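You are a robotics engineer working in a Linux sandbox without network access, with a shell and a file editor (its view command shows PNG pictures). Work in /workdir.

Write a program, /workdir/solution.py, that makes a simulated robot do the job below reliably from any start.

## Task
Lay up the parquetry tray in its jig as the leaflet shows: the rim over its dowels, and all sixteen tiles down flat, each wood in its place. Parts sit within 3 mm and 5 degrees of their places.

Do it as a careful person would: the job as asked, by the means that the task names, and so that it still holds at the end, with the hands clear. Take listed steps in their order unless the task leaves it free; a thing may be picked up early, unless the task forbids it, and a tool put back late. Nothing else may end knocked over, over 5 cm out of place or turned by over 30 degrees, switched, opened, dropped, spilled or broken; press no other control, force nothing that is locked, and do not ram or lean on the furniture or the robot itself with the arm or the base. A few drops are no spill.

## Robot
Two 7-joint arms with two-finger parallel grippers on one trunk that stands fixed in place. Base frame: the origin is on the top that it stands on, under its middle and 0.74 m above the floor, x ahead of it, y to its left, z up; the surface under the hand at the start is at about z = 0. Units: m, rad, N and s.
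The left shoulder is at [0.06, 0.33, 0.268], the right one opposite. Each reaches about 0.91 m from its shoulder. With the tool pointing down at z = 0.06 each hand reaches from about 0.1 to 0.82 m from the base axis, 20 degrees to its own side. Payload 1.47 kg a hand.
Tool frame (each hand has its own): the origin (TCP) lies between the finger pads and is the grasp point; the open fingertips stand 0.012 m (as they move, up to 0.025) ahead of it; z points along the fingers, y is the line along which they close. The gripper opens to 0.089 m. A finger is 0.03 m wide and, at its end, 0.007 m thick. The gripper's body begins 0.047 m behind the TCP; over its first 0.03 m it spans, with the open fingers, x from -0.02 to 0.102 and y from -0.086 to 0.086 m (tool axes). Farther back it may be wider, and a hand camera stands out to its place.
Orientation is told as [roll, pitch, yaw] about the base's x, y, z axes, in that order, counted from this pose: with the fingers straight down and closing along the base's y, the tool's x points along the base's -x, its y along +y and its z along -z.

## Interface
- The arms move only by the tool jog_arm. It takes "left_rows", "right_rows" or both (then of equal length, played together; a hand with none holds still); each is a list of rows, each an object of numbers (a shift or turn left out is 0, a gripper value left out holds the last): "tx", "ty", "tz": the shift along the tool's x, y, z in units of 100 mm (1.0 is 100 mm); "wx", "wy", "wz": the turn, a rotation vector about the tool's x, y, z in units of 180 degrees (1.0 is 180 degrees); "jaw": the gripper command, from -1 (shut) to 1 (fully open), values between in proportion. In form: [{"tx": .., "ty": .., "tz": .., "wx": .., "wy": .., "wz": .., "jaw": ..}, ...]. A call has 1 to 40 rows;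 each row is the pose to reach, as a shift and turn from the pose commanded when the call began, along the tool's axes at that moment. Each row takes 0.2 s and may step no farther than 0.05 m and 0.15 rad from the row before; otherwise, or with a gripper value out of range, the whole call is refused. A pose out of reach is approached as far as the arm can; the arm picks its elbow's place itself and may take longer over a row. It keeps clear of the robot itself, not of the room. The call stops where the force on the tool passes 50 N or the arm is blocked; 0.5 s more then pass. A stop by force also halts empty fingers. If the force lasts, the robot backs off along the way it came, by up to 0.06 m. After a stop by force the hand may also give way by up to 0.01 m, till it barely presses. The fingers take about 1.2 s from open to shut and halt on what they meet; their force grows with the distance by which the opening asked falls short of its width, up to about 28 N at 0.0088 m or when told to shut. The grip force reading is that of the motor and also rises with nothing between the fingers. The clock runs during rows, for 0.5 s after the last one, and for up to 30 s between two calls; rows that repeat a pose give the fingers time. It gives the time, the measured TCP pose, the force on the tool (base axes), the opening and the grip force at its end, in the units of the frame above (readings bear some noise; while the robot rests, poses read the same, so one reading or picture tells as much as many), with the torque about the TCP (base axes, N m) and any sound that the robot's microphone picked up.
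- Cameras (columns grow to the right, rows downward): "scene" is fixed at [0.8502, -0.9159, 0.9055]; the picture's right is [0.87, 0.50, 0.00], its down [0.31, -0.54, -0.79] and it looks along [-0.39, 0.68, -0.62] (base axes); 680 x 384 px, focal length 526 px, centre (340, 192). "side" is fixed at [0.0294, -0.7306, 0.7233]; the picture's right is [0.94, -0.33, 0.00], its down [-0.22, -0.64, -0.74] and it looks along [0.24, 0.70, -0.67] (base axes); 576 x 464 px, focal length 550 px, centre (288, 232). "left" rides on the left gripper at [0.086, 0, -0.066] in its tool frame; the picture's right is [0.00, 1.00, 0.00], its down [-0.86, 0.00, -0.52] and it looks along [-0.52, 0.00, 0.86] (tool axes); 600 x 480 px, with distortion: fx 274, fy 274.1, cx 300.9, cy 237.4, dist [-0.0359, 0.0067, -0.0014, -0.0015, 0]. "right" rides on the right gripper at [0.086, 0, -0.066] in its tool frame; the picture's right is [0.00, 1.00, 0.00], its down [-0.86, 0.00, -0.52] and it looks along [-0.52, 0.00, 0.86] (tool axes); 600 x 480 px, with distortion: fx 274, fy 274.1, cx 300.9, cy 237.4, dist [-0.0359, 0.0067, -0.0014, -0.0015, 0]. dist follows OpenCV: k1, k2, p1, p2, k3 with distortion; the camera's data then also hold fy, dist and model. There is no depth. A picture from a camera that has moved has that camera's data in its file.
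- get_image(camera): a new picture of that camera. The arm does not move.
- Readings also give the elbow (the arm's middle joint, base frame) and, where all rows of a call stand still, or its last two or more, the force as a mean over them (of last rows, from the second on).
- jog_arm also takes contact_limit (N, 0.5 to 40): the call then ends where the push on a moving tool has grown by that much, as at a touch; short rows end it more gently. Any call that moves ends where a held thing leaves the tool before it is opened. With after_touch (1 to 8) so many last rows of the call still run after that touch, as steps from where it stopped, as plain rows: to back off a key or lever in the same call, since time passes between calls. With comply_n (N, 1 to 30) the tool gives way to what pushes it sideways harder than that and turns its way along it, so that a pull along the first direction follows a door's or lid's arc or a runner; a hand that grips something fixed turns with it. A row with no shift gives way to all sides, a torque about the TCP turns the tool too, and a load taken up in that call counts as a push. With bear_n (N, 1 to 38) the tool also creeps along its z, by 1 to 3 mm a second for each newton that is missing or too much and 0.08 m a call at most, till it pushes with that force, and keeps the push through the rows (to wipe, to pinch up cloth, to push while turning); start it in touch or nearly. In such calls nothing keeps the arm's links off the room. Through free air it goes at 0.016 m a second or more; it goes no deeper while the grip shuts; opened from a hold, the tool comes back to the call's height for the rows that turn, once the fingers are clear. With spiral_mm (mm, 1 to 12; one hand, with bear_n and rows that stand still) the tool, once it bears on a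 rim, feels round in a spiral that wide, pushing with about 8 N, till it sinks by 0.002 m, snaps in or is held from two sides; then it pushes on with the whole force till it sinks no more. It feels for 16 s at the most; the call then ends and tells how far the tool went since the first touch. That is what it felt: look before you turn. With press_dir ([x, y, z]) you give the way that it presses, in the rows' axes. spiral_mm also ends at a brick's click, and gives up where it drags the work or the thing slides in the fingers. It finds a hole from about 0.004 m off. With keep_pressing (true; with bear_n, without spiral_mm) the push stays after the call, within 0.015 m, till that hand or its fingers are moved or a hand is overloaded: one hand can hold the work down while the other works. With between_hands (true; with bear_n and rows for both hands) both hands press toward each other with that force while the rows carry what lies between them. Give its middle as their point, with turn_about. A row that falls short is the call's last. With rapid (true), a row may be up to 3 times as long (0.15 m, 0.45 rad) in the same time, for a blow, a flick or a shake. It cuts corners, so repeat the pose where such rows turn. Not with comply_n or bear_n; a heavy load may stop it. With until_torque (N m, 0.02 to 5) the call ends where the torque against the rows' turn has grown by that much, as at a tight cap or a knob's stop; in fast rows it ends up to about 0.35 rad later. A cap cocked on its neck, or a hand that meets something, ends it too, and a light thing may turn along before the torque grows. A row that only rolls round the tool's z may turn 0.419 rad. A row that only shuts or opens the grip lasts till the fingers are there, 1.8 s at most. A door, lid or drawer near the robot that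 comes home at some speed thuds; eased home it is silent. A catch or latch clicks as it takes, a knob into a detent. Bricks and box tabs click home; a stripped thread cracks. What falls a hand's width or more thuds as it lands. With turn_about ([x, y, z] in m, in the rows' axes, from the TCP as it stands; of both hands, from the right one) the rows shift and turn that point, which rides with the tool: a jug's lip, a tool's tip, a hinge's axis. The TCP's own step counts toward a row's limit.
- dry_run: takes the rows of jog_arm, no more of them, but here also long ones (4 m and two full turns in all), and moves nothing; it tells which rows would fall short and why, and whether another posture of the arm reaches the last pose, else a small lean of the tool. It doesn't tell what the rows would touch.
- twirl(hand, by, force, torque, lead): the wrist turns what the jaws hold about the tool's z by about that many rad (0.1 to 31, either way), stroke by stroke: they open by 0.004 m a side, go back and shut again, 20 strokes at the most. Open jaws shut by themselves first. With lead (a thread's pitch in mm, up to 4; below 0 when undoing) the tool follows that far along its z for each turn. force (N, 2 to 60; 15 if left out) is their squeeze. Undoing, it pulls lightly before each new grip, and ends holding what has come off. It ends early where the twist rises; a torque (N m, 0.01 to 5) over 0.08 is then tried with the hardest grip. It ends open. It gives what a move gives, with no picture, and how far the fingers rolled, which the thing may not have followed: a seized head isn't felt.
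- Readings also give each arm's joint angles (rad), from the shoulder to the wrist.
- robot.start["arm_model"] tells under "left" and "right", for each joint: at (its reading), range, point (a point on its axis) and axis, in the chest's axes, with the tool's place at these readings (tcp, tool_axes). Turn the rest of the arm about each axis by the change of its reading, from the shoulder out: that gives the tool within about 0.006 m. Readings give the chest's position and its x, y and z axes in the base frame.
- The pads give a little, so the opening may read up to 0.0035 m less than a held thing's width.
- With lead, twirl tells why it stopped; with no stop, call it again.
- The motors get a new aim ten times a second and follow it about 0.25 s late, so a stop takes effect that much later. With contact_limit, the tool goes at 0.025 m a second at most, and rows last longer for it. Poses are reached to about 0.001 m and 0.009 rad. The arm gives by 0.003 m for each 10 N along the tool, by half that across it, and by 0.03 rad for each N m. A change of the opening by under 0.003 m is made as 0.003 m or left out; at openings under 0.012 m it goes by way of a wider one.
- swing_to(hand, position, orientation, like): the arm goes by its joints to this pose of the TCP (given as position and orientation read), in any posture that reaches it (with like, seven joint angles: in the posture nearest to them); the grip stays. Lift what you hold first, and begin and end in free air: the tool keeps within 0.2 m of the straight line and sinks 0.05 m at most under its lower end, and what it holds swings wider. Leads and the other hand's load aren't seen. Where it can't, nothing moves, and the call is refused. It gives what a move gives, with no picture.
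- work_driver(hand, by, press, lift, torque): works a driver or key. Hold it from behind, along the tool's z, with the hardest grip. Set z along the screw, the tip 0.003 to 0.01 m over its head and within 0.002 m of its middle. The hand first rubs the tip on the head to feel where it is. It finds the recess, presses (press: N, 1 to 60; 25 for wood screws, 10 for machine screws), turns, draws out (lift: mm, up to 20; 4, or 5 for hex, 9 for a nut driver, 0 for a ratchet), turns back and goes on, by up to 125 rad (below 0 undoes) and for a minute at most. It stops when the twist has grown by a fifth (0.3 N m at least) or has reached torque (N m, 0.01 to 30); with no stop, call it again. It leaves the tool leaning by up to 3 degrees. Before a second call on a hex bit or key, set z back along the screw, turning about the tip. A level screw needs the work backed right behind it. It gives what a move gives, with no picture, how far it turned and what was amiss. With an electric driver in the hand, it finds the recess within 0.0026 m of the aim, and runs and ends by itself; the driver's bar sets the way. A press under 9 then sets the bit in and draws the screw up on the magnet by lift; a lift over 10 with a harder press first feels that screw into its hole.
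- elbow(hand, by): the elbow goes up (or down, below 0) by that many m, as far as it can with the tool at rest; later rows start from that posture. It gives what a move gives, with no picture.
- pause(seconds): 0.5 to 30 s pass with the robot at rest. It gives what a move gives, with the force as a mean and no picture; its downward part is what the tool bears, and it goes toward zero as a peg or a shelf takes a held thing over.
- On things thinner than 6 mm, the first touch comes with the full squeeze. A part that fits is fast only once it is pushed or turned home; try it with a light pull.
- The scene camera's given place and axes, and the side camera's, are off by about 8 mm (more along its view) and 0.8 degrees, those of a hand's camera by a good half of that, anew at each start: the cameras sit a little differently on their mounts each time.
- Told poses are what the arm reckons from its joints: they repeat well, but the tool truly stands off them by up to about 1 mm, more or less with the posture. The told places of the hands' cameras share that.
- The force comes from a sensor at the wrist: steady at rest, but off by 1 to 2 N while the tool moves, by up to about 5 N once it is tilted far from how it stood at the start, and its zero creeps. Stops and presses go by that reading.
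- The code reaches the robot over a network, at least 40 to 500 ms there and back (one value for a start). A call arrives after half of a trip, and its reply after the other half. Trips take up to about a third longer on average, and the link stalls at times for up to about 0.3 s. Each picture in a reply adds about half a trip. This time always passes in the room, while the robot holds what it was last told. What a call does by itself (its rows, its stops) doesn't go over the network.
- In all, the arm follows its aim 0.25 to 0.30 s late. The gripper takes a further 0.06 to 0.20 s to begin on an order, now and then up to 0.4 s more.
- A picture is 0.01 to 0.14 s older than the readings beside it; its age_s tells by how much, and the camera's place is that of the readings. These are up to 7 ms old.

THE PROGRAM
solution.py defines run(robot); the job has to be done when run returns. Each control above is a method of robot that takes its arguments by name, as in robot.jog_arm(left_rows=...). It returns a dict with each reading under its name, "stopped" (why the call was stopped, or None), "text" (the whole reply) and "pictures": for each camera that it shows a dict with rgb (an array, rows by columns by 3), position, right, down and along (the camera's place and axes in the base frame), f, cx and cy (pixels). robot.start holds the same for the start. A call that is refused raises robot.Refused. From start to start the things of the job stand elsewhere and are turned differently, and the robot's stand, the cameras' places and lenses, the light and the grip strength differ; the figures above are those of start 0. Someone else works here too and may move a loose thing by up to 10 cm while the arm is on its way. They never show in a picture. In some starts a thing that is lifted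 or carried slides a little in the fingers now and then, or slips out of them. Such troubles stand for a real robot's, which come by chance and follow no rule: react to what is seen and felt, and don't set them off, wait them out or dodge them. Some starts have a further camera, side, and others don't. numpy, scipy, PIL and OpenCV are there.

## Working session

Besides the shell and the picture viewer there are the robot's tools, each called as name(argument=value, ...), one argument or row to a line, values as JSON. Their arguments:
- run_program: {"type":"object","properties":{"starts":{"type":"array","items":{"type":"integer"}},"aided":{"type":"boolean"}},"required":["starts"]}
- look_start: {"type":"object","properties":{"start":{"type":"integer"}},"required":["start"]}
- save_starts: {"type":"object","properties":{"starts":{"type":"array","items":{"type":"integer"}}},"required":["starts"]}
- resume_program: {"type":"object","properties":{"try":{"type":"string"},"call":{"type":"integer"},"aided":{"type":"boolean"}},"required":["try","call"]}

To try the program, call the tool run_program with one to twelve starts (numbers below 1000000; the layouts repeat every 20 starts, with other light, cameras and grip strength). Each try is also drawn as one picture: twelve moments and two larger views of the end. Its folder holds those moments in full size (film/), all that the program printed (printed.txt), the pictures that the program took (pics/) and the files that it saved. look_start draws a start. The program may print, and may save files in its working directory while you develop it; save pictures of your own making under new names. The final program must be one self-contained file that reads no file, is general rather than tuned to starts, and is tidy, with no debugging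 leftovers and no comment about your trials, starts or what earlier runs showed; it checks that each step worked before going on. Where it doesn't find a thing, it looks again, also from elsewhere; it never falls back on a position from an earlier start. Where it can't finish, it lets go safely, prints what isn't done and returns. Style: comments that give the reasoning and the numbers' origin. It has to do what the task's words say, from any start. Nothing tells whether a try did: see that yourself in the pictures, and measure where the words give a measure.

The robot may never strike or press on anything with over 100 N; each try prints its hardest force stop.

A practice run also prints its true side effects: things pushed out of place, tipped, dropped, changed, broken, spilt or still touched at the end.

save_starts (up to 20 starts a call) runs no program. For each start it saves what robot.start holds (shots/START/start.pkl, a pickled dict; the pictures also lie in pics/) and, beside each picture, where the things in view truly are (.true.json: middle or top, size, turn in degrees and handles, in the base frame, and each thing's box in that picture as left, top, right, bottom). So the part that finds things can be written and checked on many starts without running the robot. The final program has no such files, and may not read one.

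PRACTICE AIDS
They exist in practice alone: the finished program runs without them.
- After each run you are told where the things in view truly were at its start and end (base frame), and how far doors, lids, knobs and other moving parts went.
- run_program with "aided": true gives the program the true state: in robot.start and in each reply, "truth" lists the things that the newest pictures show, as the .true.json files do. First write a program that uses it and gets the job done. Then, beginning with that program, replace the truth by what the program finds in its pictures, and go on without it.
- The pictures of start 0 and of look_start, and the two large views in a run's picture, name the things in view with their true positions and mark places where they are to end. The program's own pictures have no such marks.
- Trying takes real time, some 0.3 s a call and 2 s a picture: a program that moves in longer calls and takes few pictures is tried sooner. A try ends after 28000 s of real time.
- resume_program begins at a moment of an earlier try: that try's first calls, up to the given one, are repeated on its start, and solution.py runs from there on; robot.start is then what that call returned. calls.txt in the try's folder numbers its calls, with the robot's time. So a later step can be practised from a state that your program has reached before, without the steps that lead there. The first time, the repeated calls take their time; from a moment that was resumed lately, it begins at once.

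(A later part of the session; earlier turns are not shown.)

```bash
cd /workdir && cat src/d_arm.py
```

```text
# ------------------------------------------------------------------------------ the arms

FULL_GAP = 88.7 * MM
DOWN = np.diag([1.0, -1.0, -1.0])       # the tool pointing down, its camera toward +x
TRAVEL_Z = 0.095    # TCP height at which a held part clears the rim and dowels by 20 mm
TOUCH = 4.0         # N: well above the sensor's 1 to 2 N of error in motion
CLEAR_Z = 0.06      # nothing that the hand carries goes lower while it travels
# Near 180 degrees of twist the last joint reaches its end and the arm contorts.
TWIST_LIMIT = 145 * DEG
# How near to its shoulder's axis the wrist comes, with the elbow at its end, by its height;
# and how far. It lies behind the TCP, so a leaning hand gets nearer than an upright one.
WRIST_HEIGHTS, NEAREST, FARTHEST, WRIST_BEHIND = (0.19, 0.26), (0.226, 0.184), 0.71, 0.22
# The robot keeps each hand this far from the axes of its own arm's base and of the post
# between the arms, and this far from that of the other arm's base.
OWN_BASE, OTHER_BASE = 0.08, 0.16

# A part in the fingers: the tool's pose on it and its width between them, and the pose and
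# the opening with which it can be put down again.
Hold = collections.namedtuple('Hold', 'part grip width spot opening')


class Trouble(Exception):
    """A step did not work out; it may be tried again from a fresh look."""


@functools.lru_cache
def hand_points(gap):
    """Points on the lower surfaces of the fingers, their links, the body and the camera."""
    tip, half = tip_ahead(gap), gap / 2
    # A finger ends in a plate 7 mm thick; 7.7 mm behind its tip a block makes it 13 mm.
    layers = [(0.015, half, tip), (0.015, half + 0.0035, tip), (0.015, half + 0.007, tip),
              (0.012, half + 0.013, tip - 0.0077), (0.016, half + 0.03, tip - 0.035)]
    points = [(x, side * y, z) for width, y, z in layers for side in (1, -1)
              for x in np.linspace(-width, width, 7)]
    points += [(x, y, -0.047) for x in (-0.02, 0, 0.02)
               for y in np.linspace(-half - 0.045, half + 0.045, 9)]
    points += [(x, y, -0.047) for x in np.linspace(0.04, 0.102, 5) for y in (-0.03, 0, 0.03)]
    return np.array(points)


def tool_over(spot, heading, lean, gap):
    """The tool's pose with its fingertips over a spot, their lowest corner at the spot's height.
    It leans about the line along which it closes, so that the pads stay upright."""
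    return (flat(*spot, heading) @ nudge([0, 0, 15 * MM * abs(np.sin(lean)), 0, lean, 0])
            @ frame((0, 0, tip_ahead(gap)), DOWN))


def width_across(part, grip):
    """A rail on its side is held between its top and its underside."""
    return HEIGHT[part.kind] if abs(grip[2, 1]) > 0.7 else WIDTH[part.kind]


def hover(pose, height=TRAVEL_Z):
    return shifted(pose, z=max(height - pose[2, 3], 0))


class Arm:
    def __init__(self, robot, name):
        self.robot, self.name = robot, name
        self.side = 1 if name == 'left' else -1
        self.shoulder, self.other_shoulder = (
            np.add(robot.start['arm_model'][side]['point'][0], robot.start['chest position'])[:2]
            for side in ('left', 'right')[::self.side])
        self.mount, self.table, self.held, self.parked = MOUNT, None, None, False
        self.failed = []    # poses at which something went wrong; others are then preferred
        self.read(robot.start)
        self.aim, self.readings, self.arrived, self.touched = self.pose, 1, True, False

    def call(self, control, **arguments):
        try:
            return getattr(self.robot, control)(**arguments)
        except self.robot.Refused as refusal:
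            raise Trouble(str(refusal)) from refusal

    def read(self, reply):
        turn = Rotation.from_euler('xyz', reply[self.name + '_orientation']).as_matrix()
        self.pose = frame(reply[self.name + '_position'], turn @ np.diag([-1.0, 1.0, -1.0]))
        self.gap = reply[self.name + '_finger_gap']
        self.joints = reply[self.name + '_joint angles']
        self.force = np.array(reply[self.name + '_ft_force'])
        if self.held:
            self.held.part.pose = self.pose @ inverse(self.held.grip)

    def look(self):
        return View(self.call('get_image', camera=self.name)['pictures'][self.name], self)

    def extent(self):
        """Points on the hand and on what it holds, in the tool frame."""
        load = [apply(inverse(self.held.grip), self.held.part.corners)] if self.held else []
        return np.vstack([hand_points(FULL_GAP)] + load)

    # Poses are planned round the shoulder, where they part into what each joint does:
    # (bearing, radius, height, sideways tilt, lean of the wrist outward, twist).

    def polar(self, pose):
        x, y = pose[:2, 3] - self.shoulder
        bearing = np.arctan2(y, x)
        turn = Rotation.from_matrix(flat(yaw=-bearing)[:3, :3] @ pose[:3, :3] @ DOWN)
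        return np.r_[bearing, np.hypot(x, y), pose[2, 3], turn.as_euler('XYZ')]

    def at(self, bearing, radius, height, tilt=0.0, lean=0.0, twist=0.0):
        turn = Rotation.from_euler('XYZ', (tilt, lean, twist)).as_matrix() @ DOWN
        return flat(*self.shoulder, yaw=bearing) @ frame((radius, 0, height), turn)

    def effort(self, pose, gap=0.05):
        """How awkward a pose is for this arm: 0 if easy, infinite if beyond it."""
        wrist = pose[:3, 3] - WRIST_BEHIND * pose[:3, 2]
        x, y = wrist[:2] - self.shoulder
        radius, twist = np.hypot(x, y), wrap(yaw_of(pose) - np.arctan2(y, x))
        folding = radius - np.interp(wrist[2], WRIST_HEIGHTS, NEAREST)
        if abs(twist) > TWIST_LIMIT or folding < 0 or radius > FARTHEST:
            return np.inf
        hand = apply(pose, hand_points(gap))[:, :2]
        own = np.linalg.norm([hand, hand - self.shoulder], axis=2).min() - OWN_BASE
        hand = np.array([pose[:3, 3], apply(pose, MOUNT[:3, 3]), wrist])[:, :2]
        other = np.linalg.norm(hand - self.other_shoulder, axis=1).min() - OTHER_BASE
        if min(own, other) < 0:
            return np.inf
        failures = sum(unlike(hover(pose, 1), hover(failed, 1)) < 8 * MM for failed in self.failed
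                       if apart(pose, failed) < 8 * MM)
        return ((twist / TWIST_LIMIT) ** 4 + ((radius - 0.42) / 0.25) ** 4 + 6 * failures
                + (max(0.045 - folding, 0) + max(0.08 - other, 0) + 8 * max(0.01 - own, 0)) / 0.02)

    def arc(self, start, end, radius=None):
        """Steps from one pose to another round the shoulder, by way of `radius` if given."""
        corners = [self.polar(start), self.polar(end)]
        if radius:
            corners[1:1] = [np.r_[corner[0], min(corner[1], radius), corner[2:]]
                            for corner in corners]
        poses = []
        for a, b in zip(corners, corners[1:]):
            bearing, out, up, tilt, lean, twist = b - a
            shift = np.linalg.norm((bearing * max(a[1], b[1]), out, up))
            turn = np.linalg.norm((bearing + twist, abs(tilt) + abs(lean)))
            count = int(np.ceil(max(shift / 0.045, turn / 0.135, abs(twist) / 0.2)))
            poses += [self.at(*(a + (b - a) * (i + 1) / count)) for i in range(count)]
        return poses or [end]

    def rows(self, poses, gap=None):
        rows, turn = [], np.zeros(3)
        for pose in poses:
            shift, short = np.split(twist_of(inverse(self.aim) @ pose), 2)
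            # Past half a circle, a rotation vector has to go on growing instead of flipping over.
            turn = min((short + laps * 2 * np.pi * unit(short) for laps in (0, -1, 1)),
                       key=lambda vector: np.linalg.norm(vector - turn))
            values = np.r_[shift / 0.1, turn / np.pi].tolist()
            rows.append(dict(zip(('tx', 'ty', 'tz', 'wx', 'wy', 'wz'), values)))
            if gap is not None:
                rows[-1]['jaw'] = float(np.clip(2 * gap / FULL_GAP - 1, -1, 1))
        return {self.name + '_rows': rows}

    def jog(self, poses, gap=None, **options):
        """Play the poses in one call; return why it was stopped, if it was.

        Rows count from the pose last commanded, which isn't told, and the joints settle up to
        1 mm off it. So `aim` keeps to the pose asked for, and drifts only slowly toward the
        readings. A touch or a press leaves it as far along as the tool got; any other stop
        starts it afresh."""
        self.parked = False
        if 'bear_n' in options:
            options['press_dir'] = (-self.aim[2, :3]).tolist()
        reply = self.call('jog_arm', **self.rows(poses, gap), **options)
        self.read(reply)
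        asked, stopped = poses[-1], reply['stopped']
        self.touched = bool(stopped) and "row's line" in stopped
        if self.touched or 'bear_n' in options:
            way = unit(asked[:3, 3] - self.aim[:3, 3]) if self.touched else UP
            asked = shifted(asked, *(way * (way @ (self.pose[:3, 3] - asked[:3, 3]))))
        miss = twist_of(inverse(asked) @ self.pose)
        self.arrived = np.linalg.norm(miss[:3]) < 2.5 * MM and np.linalg.norm(miss[3:]) < 0.03
        if (stopped and not self.touched) or not self.arrived or 'spiral_mm' in options:
            self.aim, self.readings = self.pose, 1
        elif options:
            self.aim = asked
        else:
            self.readings = min(self.readings + 1, 7)
            self.aim = asked @ nudge(miss / self.readings)
        if self.held and (self.gap < self.held.width - 6 * MM or 'left the tool' in str(stopped)):
            self.held = None
            raise Trouble('it slipped out of the fingers')
        if 'contact_limit' in options and not (stopped or self.arrived):
            # Something gave way slowly enough not to stop the call, yet held the hand back.
            self.touched = 'out of reach' not in reply['text']
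        return stopped

    def give_up_at(self, pose, why):
        self.failed.append(pose)
        raise Trouble(why or f'the {self.name} arm fell short')

    def follow(self, poses, gap=None):
        """Go through free air. A call holds 40 rows, and turns of under half a circle."""
        while poses:
            turns = [np.linalg.norm(twist_of(inverse(self.aim) @ pose)[3:]) for pose in poses[:40]]
            count = next((i for i, turn in enumerate(turns) if turn > 2.9), len(turns))
            stopped = self.jog(poses[:count], gap)
            if not stopped and not self.arrived:
                self.raise_elbow()
                stopped = self.jog(self.line(poses[count - 1]), gap)
            if stopped or not self.arrived:
                self.give_up_at(poses[-1], stopped)
            poses = poses[count:]

    def line(self, end, step=0.04, start=None):
        start = self.aim if start is None else start
        way = twist_of(inverse(start) @ end)
        count = int(max(np.linalg.norm(way[:3]) / step, np.linalg.norm(way[3:]) / 0.13)) + 1
        return [start @ nudge(way * (i + 1) / count) for i in range(count)]

    def feel(self, end, limit=TOUCH, step=0.04):
        """Go slowly to a pose; return whether the hand touched something on the way."""
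        stopped = self.jog(self.line(end, step), contact_limit=limit)
        if not self.touched and (stopped or not self.arrived):
            self.give_up_at(end, stopped)
        return self.touched

    def reach_in(self, end):
        """Go the last of the way to a pose among things, where nothing is to be met."""
        if self.feel(end):
            self.give_up_at(end, 'the hand met something on its way down')

    def set_gap(self, gap):
        self.jog([self.aim], gap)

    def take(self, part, grip, spot):
        """Shut the fingers on a part. 10 mm under its width they squeeze with all their force."""
        width, opening = width_across(part, grip), self.gap
        self.set_gap(width - 10 * MM if part.kind == 'tile' else 0)
        log('gripped', self.gap / MM, self.force)
        if not width - 4.5 * MM < self.gap < width + 2 * MM:
            self.set_gap(opening)
            raise Trouble('the fingers did not close on it')
        self.held = Hold(part, grip, width, spot, opening)

    def let_go(self, opening):
        self.held = None
        self.set_gap(opening)

    def rise(self, height=TRAVEL_Z):
        """The steps straight up to that height; the first is short, to part gently."""
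        if self.aim[2, 3] > height - 2 * MM:
            return []
        first = shifted(self.aim, z=min(6 * MM, height - self.aim[2, 3]))
        return [first] + self.line(shifted(self.aim, z=height - self.aim[2, 3]), start=first)

    def raise_elbow(self):
        """Moves by the tool let the elbow wander sideways, which the third joint shows."""
        if abs(self.joints[2]) > 0.45:
            self.read(self.call('elbow', hand=self.name, by=0.4))
            self.aim, self.readings = self.pose, 1

    def swing_home(self):
        """Go by the joints to the arm's own side, into a posture with the elbow straight up."""
        home = self.home()
        turn = Rotation.from_matrix(home[:3, :3] @ np.diag([-1.0, 1.0, -1.0])).as_euler('xyz')
        self.read(self.call('swing_to', hand=self.name, position=home[:3, 3].tolist(),
                            orientation=turn.tolist(), like=[-np.pi / 2, -0.3, 0, 2, 0, 1.4, 0]))
        self.aim, self.readings, self.parked = self.pose, 1, True

    def home(self):
        return self.at(self.side * np.pi / 2, 0.42, 0.33)
```

```bash
cd /workdir && cat src/e_scene.py
```

```text
# ------------------------------------------------------------------------- what is where

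class Scene:
    def __init__(self):
        self.jig = self.leaflet = None
        self.loose = []     # the parts that lie about, as last seen
        self.laid = []      # the places that are filled
        self.bare = np.zeros(GRID.shape[:2], bool)      # where the table was last seen free

    def tray(self):
        """The parts laid so far, in the base frame."""
        return [Part(place.kind, self.jig.pose @ place.pose, place.wood) for place in self.laid]

    def things(self, but=None):
        parts = [self.jig, self.leaflet] + self.tray() + self.loose
        return [part for part in parts if part is not None and part is not but]

    def like(self, model):
        """The loose parts of the same kind and wood as a part or a place."""
        return [part for part in self.loose if (part.kind, part.wood) == (model.kind, model.wood)]

    def short_of(self, model):
        return len(self.like(model)) < sum((place.kind, place.wood) == (model.kind, model.wood)
                                           for place in PLACES if place not in self.laid)

    def forget(self, part):
        self.loose = [other for other in self.loose if other is not part]

    def find_jig(self, plan):
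        found = search(plan, SHAPES['jig'][0].outline[None], np.arange(-90, 90, 2) * DEG, 0.55)
        if not found:
            raise Trouble('the jig is not to be seen')
        self.jig = Part('jig', found[0][1])

    def find_leaflet(self, plan, margin):
        """The leaflet stands behind the jig; it is taken as nearer than seen, by the margin."""
        yaws = yaw_of(self.jig.pose) + np.arange(-40, 41) * DEG
        behind = box(0.025, 0.05, -0.3, 0.3)
        found = [pose for _, pose in search(plan, [LEAFLET_STRIP], yaws, 0.55, [behind])
                 if 0.17 < apply(inverse(self.jig.pose), pose[:3, 3])[0] < 0.45]
        if found:
            self.leaflet = Part('leaflet', found[0] @ flat(-margin) @ ON_ITS_SIDE)

    def clear_of_leaflet(self, points):
        return self.leaflet is None or self.leaflet.distance(points) > 0

    def spot_parts(self, view, plans):
        """The parts that a picture shows lying flat on the table."""
        matches = []
        for kind, yaws, ignored in (('end', np.arange(0, 360, 4), [HANDLE]),
                                    ('rail', np.arange(0, 180, 3), []),
                                    ('tile', np.arange(0, 180, 6), [])):
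            if any(place.kind == kind and place not in self.laid for place in PLACES):
                outlines = [prism.outline for prism in SHAPES[kind]]
                matches += [(score, Part(kind, pose, 'oak')) for score, pose in
                            search(plans[HEIGHT[kind]], outlines, yaws * DEG, 0.62, ignored)]
        strays, parts = [part for part in self.loose if part.astray], []
        for score, part in sorted(matches, key=lambda match: -match[0]):
            part.score = score
            if not any(overlap(part, other) for other in strays + parts):
                parts.append(part)
        others, seen = [self.jig] + self.tray() + strays + parts, []
        for part in parts:
            # The outline hardly tells which way a rail's mitres face, nor just where it ends
            # if another lies in line with it; its edges do.
            starts = [flat(along * MM, yaw=turn) for along in (0, 8, -8, 16, -16)
                      for turn in (0, np.pi)] if part.kind == 'rail' else [flat()]
            fits = []
            for part.pose in [part.pose @ start for start in starts]:
                fits.append((fit(part, [view], others), part.pose))
            quality, part.pose = max(fits, key=lambda result: result[0])
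            part.range = np.linalg.norm(view.camera[:3, 3] - part.pose[:3, 3])
            if part.kind == 'tile':
                part.wood = view.wood_of(part, others)
            log("  look", part.wood, part.kind, part.pose[:2, 3] / MM, yaw_of(part.pose) / DEG, part.score, quality)
            if quality > 0.72 and (part.kind != 'tile' or part.wood in GRAIN):
                seen.append(part)
        return seen

    def note(self, view):
        """Bring the list of parts that lie flat on the table up to date with a picture."""
        jig = paint(self.jig.outlines[:1], self.jig.pose, 3 * MM)
        plans = {height: footprints(view, height) * ~jig for height in set(HEIGHT.values())}
        known = abs(plans[TILE_HEIGHT]) > 0.5
        self.bare[known] = plans[TILE_HEIGHT][known] < 0
        seen = self.spot_parts(view, plans)
        for old in [part for part in self.loose if not part.astray]:
            twin = next((part for part in seen if part.kind == old.kind and overlap(part, old)),
                        None)
            if twin:
                seen.remove(twin)
                if twin.range < old.range or apart(twin.pose, old.pose) > 8 * MM:
                    vars(old).update(vars(twin))
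            elif np.mean(plans[HEIGHT[old.kind]][paint(old.outlines, old.pose)] < -0.5) > 0.35:
                self.forget(old)
        for part in seen:
            rivals = [old for old in self.loose if overlap(part, old)]
            if all(part.score > old.score for old in rivals):
                self.loose = [old for old in self.loose if old not in rivals] + [part]

    def free_spots(self, part):
        """Poses on the bare table that leave the fingers 22 mm of room round the part."""
        bare = self.bare.copy()
        for other in self.loose:
            bare &= ~paint(other.outlines, other.pose)
        room = cv2.distanceTransform(bare.astype(np.uint8), cv2.DIST_L2, 3) * CELL
        points = np.vstack([part.corners, part.body((0, 0.3, 0.7))])
        spots = []
        for x, y, _ in GRID[::16, ::16][room[::16, ::16] > 0.04]:
            for yaw in np.arange(0, 360, 45) * DEG if 0.15 < x < 0.6 else ():
                pose = flat(x, y, 0, yaw)
                if lookup(room, (apply(pose, points)[:, 1::-1] - CORNER[::-1]) / CELL).min() > 0.022:
                    spots.append(pose)
        return spots


# ------------------------------------------------------------------------------ planning

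APPROACH_ROOM = 14 * MM     # how much wider than a part the fingers open to go round it,
TIGHT_ROOM = 6 * MM         # at the least, where other things stand near,
RELEASE_ROOM = 4 * MM       # and to let a tile go in the tray
FINGER = 7 * MM             # a fingertip's thickness
# How high over a part's lower face the fingertips hold it. A tile is held by its upper 6 mm, so
# that it can sink between its neighbours till the fingertips are 2.5 mm over them.
TIPS, DEEP_TIPS = 8 * MM, 2.5 * MM
RELEASE_HEIGHT = TILE_HEIGHT + 2.5 * MM - TIPS
LEANS = np.arange(-35, 36, 5) * DEG
# Two hands hold a rail this far to each side of its middle, so that their bodies pass.
HANDOVER_ALONG = 55 * MM


def grips_of(kind, leans=(0,), tips=TIPS):
    """(cost, tool pose on the part) for each way to hold it across two parallel faces."""
    if kind == 'tile':
        spots = [(abs(along) / 0.01, along * np.cos(side), along * np.sin(side), side)
                 for side in (30 * DEG, -30 * DEG) for along in MM * np.array([0, 11, -11])]
    elif kind == 'rail':
        spots = [(abs(along) / 0.02, along, 0, 0) for along in MM * np.array([0, 25, -25, 55, -55])]
    else:
        spots = [(0, *leg_point(side, 62 * MM, RIM_WIDTH / 2), side * 120 * DEG)
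                 for side in (1, -1)]
    return [(cost + 3 * abs(lean), tool_over((x, y, tips), heading + flip, lean, WIDTH[kind]))
            for (cost, x, y, heading), flip, lean in itertools.product(spots, (0, np.pi), leans)]


class Planner:
    """Chooses arms, grips and poses. A plan is (cost, arm, part, grip, the part's goal)."""

    def __init__(self, scene, arms):
        self.scene, self.arms = scene, arms
        self.favourite = None   # the part last looked at closely, which is not lightly given up

    def entries(self, place):
        """(cost, grip, the part's pose) for each way to lower a part into its place.
        The hand leans only for a place that it can hardly reach upright."""
        jig, found = self.scene.jig.pose, []
        rim = [part for part in self.scene.tray() if part.kind != 'tile']
        fingers = hand_points(WIDTH[place.kind] + RELEASE_ROOM)
        for leans in ((0,), np.array([8, -8, 15, -15, 21, -21]) * DEG):
            for cost, grip in grips_of(place.kind, leans):
                if place.kind != 'tile':
                    found.append((cost, grip, jig @ place.pose))
                    continue
                for turn in (0, np.pi):
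                    poses = [jig @ shifted(pose, z=RELEASE_HEIGHT) @ flat(yaw=turn)
                             for pose in (place.entry, place.release)]
                    if all(clearance(apply(pose @ grip, fingers), rim) > MM for pose in poses):
                        found.append((cost, grip, poses[0]))
            if any(arm.effort(goal @ grip) < 2.5 for arm in self.arms for _, grip, goal in found):
                break
        return found

    def opening(self, part, grip):
        """The fingers' opening to go round a part with, and the room then left outside them.
        Near other things, the room is shared between their inner and outer faces."""
        others, extra = self.scene.things(but=part), APPROACH_ROOM
        for _ in range(2):
            gap = round(width_across(part, grip) + extra, 4)
            fingers = apply(part.pose @ grip, hand_points(gap))
            room = clearance(fingers, others) if fingers[:, 2].min() > 1.5 * MM else 0
            if room > extra / 2:
                break
            extra = max(room + extra / 2, TIGHT_ROOM)
        return gap, room

    def reaching(self, arm, part, grip):
        """How awkward it is for an arm to get to a part and hold it that way."""
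        return (arm.effort(part.pose @ grip, width_across(part, grip) + APPROACH_ROOM)
                + 0.5 * arm.parked + (part is not self.favourite))

    def crowding(self, arm, part, grip, goal=None):
        """How cramped the hand is there; infinite where it has no room."""
        room = self.opening(part, grip)[1]
        return max(6 * MM - room, 0) / (2 * MM) if room > 1 * MM else np.inf

    def direct(self, parts, entries):
        """A plan to lay one of the parts with a single grip."""
        ends = [(cost + arm.effort(goal @ grip), arm, grip, goal)
                for arm in self.arms for cost, grip, goal in entries]
        return cheapest([(cost + self.reaching(arm, part, grip), arm, part, grip, goal)
                         for cost, arm, grip, goal in ends if cost < np.inf for part in parts],
                        self.crowding)

    def waysides(self, part, entries):
        """(cost, pose) for free spots from which the part could be laid, the best 300."""
        ends = sorted(((cost + arm.effort(goal @ grip), arm, grip)
                       for arm in self.arms for cost, grip, goal in entries),
                      key=lambda end: end[0])[:4]
        spots = [(min(cost + arm.effort(spot @ grip) for cost, arm, grip in ends)
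                  + 3 * apart(spot, part.pose), spot) for spot in self.scene.free_spots(part)]
        return sorted(spots, key=lambda spot: spot[0])[:300]

    def wayside_for(self, arm, part, grip, spots):
        """The best of those spots for this grip, as (cost, pose)."""
        hand, others = hand_points(WIDTH[part.kind] + APPROACH_ROOM), self.scene.things(but=part)

        def effort(spot):
            effort = arm.effort(spot @ grip)
            room = clearance(apply(spot @ grip, hand), others) if effort < np.inf else 0
            return effort if room > 4 * MM else np.inf
        return cheapest(spots, effort) or (np.inf, None)

    def detour(self, parts, spots):
        """A plan to move one of the parts to a free spot. The hand may lean for that, and hold
        the part low down, which takes it nearer to the arm's own base."""
        kind = parts[0].kind
        grips = grips_of(kind, LEANS, DEEP_TIPS) + [
            (cost + 1, grip) for cost, grip in grips_of(kind, LEANS[4:-4])]

        def onward(arm, part, grip):
            crowding = self.crowding(arm, part, grip)
            if crowding == np.inf:
                return crowding
            return crowding + self.wayside_for(arm, part, grip, spots)[0] - spots[0][0]
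        plan = cheapest([(cost + self.reaching(arm, part, grip), arm, part, grip)
                         for arm in self.arms for part in parts for cost, grip in grips], onward)
        return plan and (*plan, self.wayside_for(*plan[1:], spots)[1])

    def handover(self, rail):
        """A plan to hold a rail that lies on its side up to the other hand, and that hand's grip.
        The rail is rolled by 45 degrees, so that each hand comes from its own side."""
        side, options = np.sign(rail.pose[2, 1]), []
        lying = nudge([0, -side * RIM_WIDTH / 2, RIM_HEIGHT / 2, -side * np.pi / 2, 0, 0])
        for (giver, taker), along, flip, other_flip, lean in itertools.product(
                (self.arms, self.arms[::-1]), (HANDOVER_ALONG, -HANDOVER_ALONG), (0, np.pi),
                (0, np.pi), LEANS[3:-3:2]):
            give = lying @ tool_over((along, 0, DEEP_TIPS), flip, lean, RIM_HEIGHT)
            take = tool_over((-along, 0, TIPS), other_flip, 0, RIM_WIDTH)
            for heading in np.arange(0, 360, 20) * DEG:
                meeting = flat(0.32, 0, 0.14, heading) @ nudge([0, 0, 0, side * np.pi / 4, 0, 0])
                outward = -giver.side * (meeting @ give)[1, 2]
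                if outward > 0.4:
                    cost = (giver.effort(meeting @ give) + taker.effort(meeting @ take)
                            + self.reaching(giver, rail, give) + 6 * abs(lean) - 5 * outward)
                    options.append((cost, giver, rail, give, meeting, take))
        return cheapest(options, lambda giver, rail, give, *_: self.crowding(giver, rail, give))

    def stroke(self, part, poses, way):
        """(cost, arm, pose): the best of the (cost, pose) from which the shut fingers can go
        that way, meeting nothing but the part."""
        others = self.scene.things(but=part)

        def hindrance(arm, pose):
            points = np.vstack([apply(shifted(pose, *(share * way)), hand_points(0))
                                for share in (0, 0.5, 1)])
            return 0 if clearance(points, others) > 1 * MM else np.inf
        return cheapest([(cost + max(arm.effort(pose, 0), arm.effort(shifted(pose, *way), 0))
                          + 2 * arm.parked + abs(wrap(yaw_of(pose) - yaw_of(arm.aim))) / 2,
                          arm, pose) for cost, pose in poses for arm in self.arms], hindrance)

    def push(self, tile, way):
        """A stroke with the outside of the shut fingers, starting 3 mm behind a tile."""
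        poses = []
        for normal in tile.prisms[0].normals[:4] @ tile.pose[:3, :3].T:
            facing, along = -normal @ unit(way), np.cross(UP, normal)
            if facing < 0.45:
                continue
            # Pushed on the line through its middle, the tile doesn't turn.
            spot = (tile.pose[:3, 3] - unit(way) * (TILE_WIDTH / 2 + 3 * MM) / facing
                    + normal * FINGER + 8.5 * MM * UP)
            for aside, flip, lean in itertools.product(MM * np.array([0, 6, -6, 12, -12]),
                                                       (0, np.pi), LEANS[1::3]):
                heading = np.arctan2(along[1], along[0]) + flip
                poses.append((abs(aside) / 0.006 + 3 * (1 - facing) + 8 * abs(lean),
                              tool_over(spot + aside * along, heading, lean, 0)))
        return self.stroke(tile, poses, way + 3 * MM * unit(way))

    def touch(self, part, way=np.zeros(3)):
        """A stroke with the shut fingertips on top of a part."""
        spot = apply(part.pose, part.body((0,))[0])
        spot[2] = min(spot[2] + HEIGHT[part.kind] / 2 / max(part.pose[2, 2], 0.1),
                      apply(part.pose, part.corners)[:, 2].max() + part.prisms[0].rounding)
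        return self.stroke(part, [(3 * lean, tool_over(spot, heading, lean, 0))
                                  for heading in np.arange(0, 360, 15) * DEG
                                  for lean in LEANS[LEANS >= 0]], way)

    def drag(self, parts):
        """(cost, part, way): where to slide a part that no grip gets at, by 50 mm: away from
        the arms' bases and from other things, and rather toward the jig."""
        options = []
        for part, (x, y) in itertools.product(parts, circle((0, 0), 0.05)):
            way, others = np.array([x, y, 0]), self.scene.things(but=part)
            points = apply(part.pose, np.vstack([part.corners, part.body((0.5, 0.9))]))
            points[:, 2] = points[:, 2].max() - 2 * MM
            rooms = [clearance(points + share * way, others) for share in (0.3, 0.6, 1)]
            end = shifted(part.pose, *way)
            base = min(np.linalg.norm(end[:2, 3] - arm.shoulder) for arm in self.arms)
            options.append((sum(max(8 * MM - room, 0) for room in rooms) / (6 * MM)
                            + max(0.2 - base, 0) / 0.01 + 10 * apart(end, self.scene.jig.pose),
                            part, way))
        return cheapest(options, lambda part, way: (self.touch(part, way) or [np.inf])[0])
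```

```bash
cd /workdir && cat src/f_job.py
```

```text
# ------------------------------------------------------------------------------- the job

ATTEMPTS = 8    # for each place
VIEW_Z = {'tile': TRAVEL_Z, 'rail': 0.17, 'end': 0.17}      # from where a whole part is in view


class Job:
    def __init__(self, robot):
        self.arms = [Arm(robot, 'left'), Arm(robot, 'right')]
        self.scene = Scene()
        self.plan = Planner(self.scene, self.arms)
        self.jig_for = {}       # arm: the jig's pose by that arm's own reckoning
        self.handled = None     # the part to look for if something goes wrong
        self.surveys = 0

    # ---- moving about

    def travel(self, arm, pose, gap=None):
        """Rise, and go over to a raised pose, clear of the parts and of the leaflet."""
        points = arm.extent()

        def lifted(pose):
            return shifted(pose, z=max(CLEAR_Z - apply(pose, points)[:, 2].min(), 0))
        start = lifted(hover(arm.aim))
        for radius in (None, 0.42, 0.3):
            way = [lifted(step) for step in arm.arc(start, pose, radius)]
            if all(self.scene.clear_of_leaflet(apply(step, points)) for step in way):
                break
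        else:
            arm.give_up_at(pose, 'the leaflet is in the way')
        rise = arm.rise(start[2, 3])
        if gap is not None:
            arm.follow(rise)
            rise = []
        arm.follow(rise + way, gap)
        arm.raise_elbow()

    def park(self, arm):
        if not arm.parked:
            self.travel(arm, arm.home())
            if abs(arm.joints[2]) > 0.25:
                arm.swing_home()
            arm.parked = True

    def go(self, arm, pose, gap=None):
        """Travel, once the other arm is out of the way."""
        for other in self.arms:
            if other is not arm:
                self.park(other)
        if arm in self.jig_for:
            self.scene.jig.pose = self.jig_for[arm]
        self.travel(arm, pose, gap)

    # ---- looking

    def look_round(self, arm, centre, height):
        """Pictures of a spot from its two sides and from beyond it, as reach allows."""
        bearing, radius = arm.polar(frame(centre[:3, 3], DOWN))[:2]
        views = []
        for twist, out, aside, share in ((-100, 0, 0.04, 1), (0, 0.03, 0, 0.72), (100, 0, -0.04, 1)):
            options = []
            for farther, beside in itertools.product(np.arange(-8, 9) * 0.03, np.arange(-3, 4) * 0.04):
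                reach = max(radius + out + farther, 0.15)
                pose = arm.at(bearing + (aside + beside) / reach, reach, height * share,
                              twist=twist * DEG)
                if self.scene.clear_of_leaflet(apply(shifted(pose, z=-0.02), arm.extent())):
                    options.append((np.hypot(farther, beside) / 0.02 + arm.effort(pose), pose))
            for _, pose in filter(None, [cheapest(options)]):
                self.go(arm, pose, FULL_GAP)
                views.append(arm.look())
        if not views:
            raise Trouble('there is nowhere to look from')
        return views

    def nearer_arm(self, pose):
        return min(self.arms, key=lambda arm: 0.05 * arm.parked
                   + abs(np.linalg.norm(pose[:2, 3] - arm.shoulder) - 0.35))

    def survey(self):
        """Find everything from three high viewpoints for each arm (other ones each time that
        this is tried), and calibrate the hand cameras on the jig."""
        scene, shift = self.scene, (0, 10, -10)[self.surveys % 3]
        self.surveys += 1
        for arm in self.arms:
            arm.follow(arm.rise(0.35))
        for arm in self.arms:
            arm.swing_home()
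        views = {arm: [] for arm in self.arms}
        for arm in self.arms:
            for bearing in np.array([65, 10, -45]) + shift:
                self.go(arm, arm.at(arm.side * bearing * DEG, 0.3, 0.37, lean=-20 * DEG), FULL_GAP)
                views[arm].append(arm.look())
            arm.table = table_colour(views[arm])
        every = sum(views.values(), [])
        plan = merged_plan(every, BOARD_TOP)
        scene.find_jig(plan)
        scene.find_leaflet(plan, 12 * MM)
        for arm in self.arms[::-1]:
            quality = calibrate(arm, scene.jig, self.look_round(arm, scene.jig.pose, 0.17) + views[arm])
            log('calibrated', arm.name, quality, twist_of(inverse(MOUNT) @ arm.mount) / MM, scene.jig.pose[:2, 3] / MM, yaw_of(scene.jig.pose) / MM)
            if quality < 0.6:
                raise Trouble(f'the {arm.name} camera could not be calibrated')
            self.jig_for[arm] = scene.jig.pose
        scene.find_leaflet(merged_plan(every, BOARD_TOP), 2 * MM)
        for view in every:
            scene.note(view)
        log('loose', ''.join(sorted((part.wood if part.kind == 'tile' else part.kind)[0] for part in scene.loose)), scene.leaflet and (scene.leaflet.pose[:2, 3], round(yaw_of(scene.leaflet.pose) / DEG)))

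    def hunt(self, lost):
        """Look for a part round where it was last known to be, then all over the table."""
        scene = self.scene
        homes = [scene.jig.pose @ pose for place in PLACES[len(scene.laid):][:1]
                 for pose in (place.pose, place.entry)]
        scene.forget(lost)
        for centre in [lost.pose] + [scene.jig.pose @ flat(0, y) for y in (0, .28, -.28, .52, -.52)]:
            views = self.look_round(self.nearer_arm(centre), centre, 0.22)
            part = StraySearch(lost, views, scene.things()).find(centre, homes)
            log('hunt', lost.wood, lost.kind, centre[:2, 3] / MM, part and (part.pose[:3, 3] / MM, round(yaw_of(part.pose) / DEG), round(part.tilt / DEG)))
            if part:
                if not part.astray:
                    part.pose = flat(*part.pose[:2, 3], yaw=yaw_of(part.pose))
                scene.loose.append(part)
            for view in views:
                scene.note(view)
            if not scene.short_of(lost):
                return

    def inspect(self, arm, pose):
        """A picture from straight over a pose, as nearly as the arm's reach allows."""
        spots = [flat(*pose[:2, 3], TRAVEL_Z, yaw_of(arm.aim)) @ frame((-back, 0, 0), DOWN)
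                 for back in (0.045, 0.02, 0)]
        self.go(arm, next((spot for spot in spots if arm.effort(spot) < 3), hover(arm.aim)))
        return arm.look()

    # ---- taking up and putting down

    def pick(self, arm, part, grip):
        """Look at the part from close by, and grip it if it lies where it was expected."""
        self.handled = self.plan.favourite = part
        expected, wood = part.pose @ grip, part.wood
        self.go(arm, hover(expected, VIEW_Z[part.kind] + part.pose[2, 3]),
                self.plan.opening(part, grip)[0])
        view = arm.look()
        if part.astray:
            seen = fit(part, [view], self.scene.things(), np.divide(FALLEN, 15), (3, 2, 2)) > 0.45
        else:
            part.range = np.inf
            self.scene.note(view)
            seen = part.range < np.inf
        target = part.pose @ grip
        log('hover', arm.name, part.wood if part.kind == 'tile' else part.kind, part.pose[:2, 3] / MM, seen, twist_of(inverse(expected) @ target) / MM, arm.gap / MM, np.arccos(-grip[2, 2]) / DEG)
        if not seen:
            raise Trouble('it no longer lies where it was seen')
        if (unlike(expected, target) > 6 * MM or part.wood != wood
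                or self.plan.crowding(arm, part, grip) == np.inf):
            return False
        # The fingers come down along the faces that they are to hold, however those slant.
        back = unit(UP - target[2, 1] * target[:3, 1])
        above = shifted(target, *((HEIGHT[part.kind] + 4 * MM) / back[2] * back))
        arm.follow(arm.line(above))
        arm.reach_in(target)
        arm.take(part, grip, part.pose)
        self.scene.forget(part)
        arm.follow(arm.line(above) if part.astray else [])
        return True

    def carry(self, arm, goal):
        """Bring the held part over its goal, and see there how it sits in the fingers.
        Returns the picture, and whether the part is to be made out in it."""
        part, grip = arm.held[:2]
        self.go(arm, hover(goal @ grip))
        view, gripped, windows = arm.look(), part.pose, (8, 6, 4, 3, 2, 2)
        # Between the pads a part can only slide in their plane. From so near, light and shade
        # on its chamfers feign slides of up to 2 mm, so only larger ones are believed.
        quality = fit(part, [view], (), (2 * MM, 0.3 * MM, 1 * MM, 0.01, 0.05, 5e-3), windows,
                      arm.pose, 0.7 * part.prisms[0].rounding)
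        slide = np.linalg.norm(apply(part.pose - gripped, part.corners), axis=1).max()
        log('in hand', quality, slide / MM, twist_of(inverse(arm.pose) @ part.pose @ grip)[[0, 2, 4]] / MM)
        if slide > 2.3 * MM or quality < 0.7:
            quality = fit(part, [view], (), (3 * MM, 0.3 * MM, 3 * MM, 0.01, 0.1, 5e-3),
                          (11,) + windows, arm.pose)
            log('SLID', quality, twist_of(inverse(arm.pose) @ part.pose @ grip)[[0, 2, 4]] / MM)
        else:
            part.pose = gripped
            if part.kind != 'tile':     # it was seen from farther off before it was gripped
                fit(part, [view], (), (2 * MM, 0.3 * MM, 0.1 * MM, 1e-3, 1e-3, 5e-3), windows,
                    arm.pose)
        if quality > 0.6:
            arm.held = arm.held._replace(grip=inverse(part.pose) @ arm.pose)
        return view, quality > 0.6

    def put_down(self, arm, spot):
        self.carry(arm, spot)
        part, grip, _, _, opening = arm.held
        arm.follow(arm.line(shifted(spot @ grip, z=RIM_HEIGHT + 4 * MM)))
        arm.feel(shifted(spot @ grip, z=-1.5 * MM))
        arm.let_go(opening)
        part.pose, part.range = spot, np.inf
        self.scene.loose.append(part)
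        arm.follow(arm.rise())

    def hand_over(self, giver, meeting, grip, spots):
        """Pass a rail that lay on its side to the other hand, which stands it up on the table."""
        taker, rail = self.arms[giver is self.arms[0]], giver.held.part
        _, spot = self.plan.wayside_for(taker, rail, grip, spots)
        if not self.carry(giver, meeting)[1] or spot is None:
            raise Trouble('the rail cannot be passed on')
        target, back = rail.pose @ grip, frame((0, 0, -0.05))
        self.travel(taker, target @ back @ back, RIM_WIDTH + 2 * APPROACH_ROOM)
        taker.follow(taker.line(target @ frame((0, 0, -0.03))))
        taker.reach_in(target)
        taker.take(rail, grip, spot)
        giver.let_go(RIM_HEIGHT + 2 * APPROACH_ROOM)
        giver.follow(giver.line(giver.aim @ back @ back))
        self.put_down(taker, spot)

    def touch(self, part, way=np.zeros(3), limit=TOUCH):
        """Set the shut fingertips on a part; return the arm, and how high the part stood."""
        stroke = self.plan.touch(part, way)
        if stroke is None:
            raise Trouble('the fingers cannot get at it')
        _, arm, pose = stroke
        self.go(arm, hover(pose), 0)
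        if arm.gap > 3 * MM:
            arm.set_gap(0)
        arm.follow(arm.line(shifted(pose, z=12 * MM)))
        if not arm.feel(shifted(pose, z=-8 * MM), limit, 4 * MM):
            raise Trouble('there is nothing under the fingers')
        log('touch', (arm.pose - pose)[2, 3] / MM, arm.force)
        return arm, (arm.pose - pose)[2, 3]

    def drag(self, parts):
        """Slide a part that no grip gets at, with the fingertips; they hold if they go slowly."""
        plan = self.plan.drag(parts)
        if plan is None:
            raise Trouble('no part for it can be reached')
        _, part, way = plan
        self.handled = part
        log('drag', part.pose[:3, 3] / MM, way / MM)
        arm, _ = self.touch(part, way)
        arm.jog([arm.aim] * 3 + arm.line(shifted(arm.aim, *way), 1.5 * MM), bear_n=5)
        self.hunt(part)

    def bring_within_reach(self, parts, entries):
        """Move one of the parts to where it lies flat and free, and can be laid from."""
        spots, fallen = self.plan.waysides(parts[0], entries), parts[0].on_its_side
        plan = spots and (self.plan.handover(parts[0]) if fallen else self.plan.detour(parts, spots))
        if not plan:
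            return self.drag(parts)
        _, arm, part, grip, goal = plan[:5]
        log('detour', goal[:3, 3] / MM, np.arccos(-grip[2, 2]) / DEG)
        if self.pick(arm, part, grip):
            if fallen:
                self.hand_over(arm, goal, plan[5], spots)
            else:
                self.put_down(arm, goal)

    def fetch(self, place):
        """Take up a part for the place; return the arm and the part's goal. A part that has
        fallen is dealt with first, as it may be in the way."""
        for _ in range(8):
            parts, entries = self.scene.like(place), self.plan.entries(place)
            strays = [part for part in parts if part.astray]
            if not parts:
                self.handled = Part(place.kind, self.scene.jig.pose, place.wood)
                raise Trouble('no part for it is to be seen')
            plan = None if strays else self.plan.direct(parts, entries)
            if plan is None:
                self.bring_within_reach(strays[:1] or parts, entries)
            elif self.pick(*plan[1:4]):
                return plan[1], plan[4]
        raise Trouble('no part for it could be taken up')

    # ---- laying

    def lower(self, arm, target, slack, beyond=0.0):
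        """Lower what is held to within `slack` of the target. Where it lands on an edge
        instead, feel round for the way in."""
        arm.feel(shifted(target, z=-beyond), 6)
        log('down', arm.touched, (arm.pose[:3, 3] - target[:3, 3]) / MM, arm.force)
        before = np.inf
        while (height := arm.pose[2, 3] - target[2, 3]) > slack:
            if height > before - 1 * MM:
                raise Trouble('it does not go down')
            arm.jog([arm.aim] * 3, bear_n=6, spiral_mm=3)
            log('spiral', (arm.pose[:3, 3] - target[:3, 3]) / MM, arm.force)
            before = height

    def seat_rim(self, arm, place, view):
        """Lower a rail or an end over its dowels. A fresh fit of the jig takes the error of the
        arm's posture out; an end meets the rails' mitres first, so it keeps a little outside."""
        part, grip = arm.held[:2]
        jig = Part('jig', self.scene.jig.pose)
        fit(jig, [view], self.scene.tray() + [part], (1 * MM, 1 * MM, FIXED, FIXED, FIXED, 3e-3),
            (4, 3, 2, 2))
        seated = jig.pose @ place.pose @ flat(0.3 * MM * (place.kind == 'end')) @ grip
        arm.follow(arm.line(shifted(seated, z=RIM_HEIGHT + 4 * MM)))
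        self.lower(arm, seated, 2.5 * MM, 2 * MM)
        arm.let_go(RIM_WIDTH + APPROACH_ROOM)
        arm.follow(arm.rise(0.12))
        part.pose = self.scene.jig.pose @ place.pose
        quality = fit(part, [arm.look()], self.scene.tray(), windows=(3, 2, 2))
        log('rim seen', quality, twist_of(inverse(self.scene.jig.pose @ place.pose) @ part.pose)[[0, 1, 5]] / MM)
        if quality < 0.5 or unlike(part.pose, self.scene.jig.pose @ place.pose) > 4 * MM:
            raise Trouble('it does not sit over its dowels')

    def close_gap(self, arm, gap, way):
        """Move the held tile up to a wall. The play of the rim and of the tiles laid so far
        adds up to 2 mm, and the arm gives by 1 mm before it feels the wall."""
        way = self.scene.jig.pose[:3, :3] @ way
        log(start=arm.pose)
        arm.feel(shifted(arm.aim, *((gap + 3.5 * MM) * way)), 3, 2 * MM)
        log('close', arm.touched, gap / MM, (arm.pose - log.start)[:3, 3] @ way / (way @ way) / MM, arm.force)
        if not arm.touched:
            arm.follow([shifted(arm.aim, *(-1 * MM * way))])
        return way

    def insert(self, arm, place, goal):
        """Sink the held tile between its neighbours, close the gaps and let it go."""
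        entry = self.scene.jig.pose @ shifted(place.entry, z=RELEASE_HEIGHT)
        entry = frame(entry[:3, 3], goal[:3, :3]) @ arm.held.grip
        arm.follow(arm.line(shifted(entry, z=RIM_HEIGHT - RELEASE_HEIGHT + 4 * MM)))
        for how, gap, way in place.gaps:
            if how == 'guide':
                arm.reach_in(shifted(entry, z=TILE_HEIGHT - RELEASE_HEIGHT + 4 * MM))
                way = self.close_gap(arm, gap, way)
                arm.follow([shifted(arm.aim, *(-0.7 * MM * way))])
                entry = shifted(arm.aim, z=entry[2, 3] - arm.aim[2, 3])
        self.lower(arm, entry, 2.5 * MM)
        if arm.pose[2, 3] < entry[2, 3] - 1.5 * MM:
            arm.follow([shifted(arm.aim, z=1.5 * MM)])
        for how, gap, way in place.gaps:
            if how in ('open', 'slot'):
                self.close_gap(arm, gap, way)
        for how, gap, way in place.gaps:
            if how == 'guide' and place.release is place.pose:
                self.close_gap(arm, 0, way)
        arm.let_go(TILE_WIDTH + RELEASE_ROOM)

    def push(self, arm, start, way):
        """Push a tile along the floor with the outside of the shut fingers, till it stops."""
        above = shifted(start, z=22 * MM)
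        if apart(arm.aim, above) < 0.05 and unlike(frame(axes=arm.aim[:3, :3]),
                                                   frame(axes=above[:3, :3])) < 4 * MM:
            arm.follow(arm.rise(above[2, 3]))
            arm.follow(arm.line(above), 0)
        else:
            self.go(arm, hover(above), 0)
        if arm.gap > 3 * MM:
            arm.set_gap(0)
        arm.follow(arm.line(shifted(start, z=9 * MM)))
        arm.reach_in(start)
        arm.feel(shifted(start, *(way + 9 * MM * unit(way))), TOUCH, 3 * MM)
        log('pushed', arm.touched, ((arm.pose - start)[:3, 3] - way) @ unit(way) / MM - 3, arm.force)
        arm.follow([shifted(arm.aim, *(-3 * MM * unit(way)))])

    def settle(self, arm, place, pose):
        """Push a tile home from that pose in the jig's frame, and make sure that it lies there."""
        scene, tile = self.scene, self.handled
        for look in range(3):
            tile.pose = scene.jig.pose @ pose
            way = scene.jig.pose[:3, :3] @ place.way_home(pose)
            stroke = way.any() and self.plan.push(tile, way)
            if stroke:
                arm = stroke[1]
                self.push(arm, stroke[2], way)
            elif look:
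                break
            view = self.inspect(arm, scene.jig.pose @ place.pose)
            tile.pose = scene.jig.pose @ place.pose
            quality = fit(tile, [view], scene.tray(), windows=(6, 4, 3, 2, 2))
            pose = inverse(scene.jig.pose) @ tile.pose
            log('tile seen', quality, (pose - place.pose)[:2, 3] / MM, wrap(yaw_of(pose) - yaw_of(place.pose)) / DEG, view.wood_of(tile, scene.tray()))
            if quality < 0.5 or view.wood_of(tile, scene.tray()) != place.wood:
                raise Trouble('the tile is not to be seen in its place')
        shift, turn = place.misfit(pose)
        if shift > 4.5 * MM or turn > 4.5 * DEG:
            raise Trouble('the tile does not go home')
        # A tile that has others all round may stick on its way down, which pictures hardly show.
        if place.enclosed and self.touch(tile, limit=10)[1] > 1.5 * MM:
            raise Trouble('the tile does not lie flat')

    def fallen_home(self, place):
        """A part that has fallen flat on the tray's floor, no farther off than on its way in."""
        for part in self.scene.like(place):
            pose = inverse(self.scene.jig.pose) @ part.pose
            shift, turn = place.misfit(pose)
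            if (abs(pose[2, 3] - FLOOR) < 2.5 * MM and part.tilt < 4 * DEG and turn < 10 * DEG
                    and shift < apart(place.entry, place.pose) + 3.5 * MM):
                return part
        return None

    def lay(self, place, attempt):
        log('==', place)
        # Such a part is finished off where it lies; if that fails, it is taken out again.
        part = self.fallen_home(place) if attempt % 2 else None
        if part:
            self.handled = part
            self.scene.forget(part)
            arm = self.nearer_arm(part.pose)
            pose = inverse(self.scene.jig.pose) @ part.pose
            pose = flat(*pose[:2, 3], FLOOR, yaw_of(pose))
        else:
            arm, goal = self.fetch(place)
            view, well_held = self.carry(arm, goal)
            if not well_held:
                raise Trouble('it does not sit in the fingers as it should')
            if place.kind == 'tile':
                self.insert(arm, place, goal)
            else:
                self.seat_rim(arm, place, view)
            pose = place.release
        if place.kind == 'tile':
            self.settle(arm, place, pose)
        self.scene.laid.append(place)
        self.handled = None

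    def review(self):
        """Look at the finished tray from three sides; return the places that are amiss."""
        scene, amiss = self.scene, []
        views, tray = self.look_round(self.nearer_arm(scene.jig.pose), scene.jig.pose, 0.17), scene.tray()
        for place, part in zip(scene.laid, tray):
            quality = fit(part, views, tray, windows=(4, 3, 2, 2))
            shift, turn = place.misfit(inverse(scene.jig.pose) @ part.pose)
            woods = [view.wood_of(part, tray) for view in views]
            log('review', PLACES.index(place), quality, (inverse(scene.jig.pose) @ part.pose - place.pose)[:2, 3] / MM, shift / MM, turn / DEG, woods if part.kind == 'tile' else '')
            if (quality < 0.4 or shift > 3 * MM or turn > 5 * DEG
                    or (part.kind == 'tile' and part.wood not in woods)):
                amiss.append(place)
        return amiss

    # ---- carrying on after trouble

    def withdraw(self):
        """Put back whatever is held, and take both arms home."""
        for arm in self.arms:
            if arm.held and any(other.held for other in self.arms if other is not arm):
                arm.let_go(FULL_GAP / 2)
        for arm in sorted(self.arms, key=lambda arm: bool(arm.held)):
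            if arm.held:
                self.put_down(arm, arm.held.spot)
            try:
                self.park(arm)
            except Trouble:
                # Above the leaflet's ridge, the arm may find its own way by its joints.
                arm.jog(arm.rise(0.35) or [arm.aim])
                arm.swing_home()

    def persist(self, step):
        """Try a step, given the attempt's number, till it works."""
        for attempt in range(ATTEMPTS):
            try:
                if attempt:
                    self.withdraw()
                    if self.handled:
                        self.hunt(self.handled)
                        self.handled = None
                return step(attempt)
            except Trouble as trouble:
                log('TROUBLE', trouble)
                if attempt == ATTEMPTS - 1:
                    raise

    def let_go_safely(self):
        """Withdraw; if a part cannot be put back, set it down on whatever is below."""
        try:
            self.withdraw()
        except Trouble:
            for arm in self.arms:
                if arm.held:
                    arm.feel(shifted(arm.aim, z=-arm.held.part.pose[2, 3]))
                    arm.let_go(arm.held.opening)
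                    arm.follow(arm.rise())


def run(robot):
    job, amiss = Job(robot), []
    try:
        job.persist(lambda attempt: job.survey())
        for place in PLACES[len(job.scene.laid):]:
            job.persist(functools.partial(job.lay, place))
        amiss = job.persist(lambda attempt: job.review())
    except Trouble as trouble:
        print('Stopped:', trouble)
    try:
        job.let_go_safely()
    except Trouble as trouble:
        print('The hands could not be cleared:', trouble)
    for place in PLACES:
        if place not in job.scene.laid:
            print('Not laid:', place)
    for place in amiss:
        print('Laid, but not seen within 3 mm and 5 degrees of its place:', place)
```

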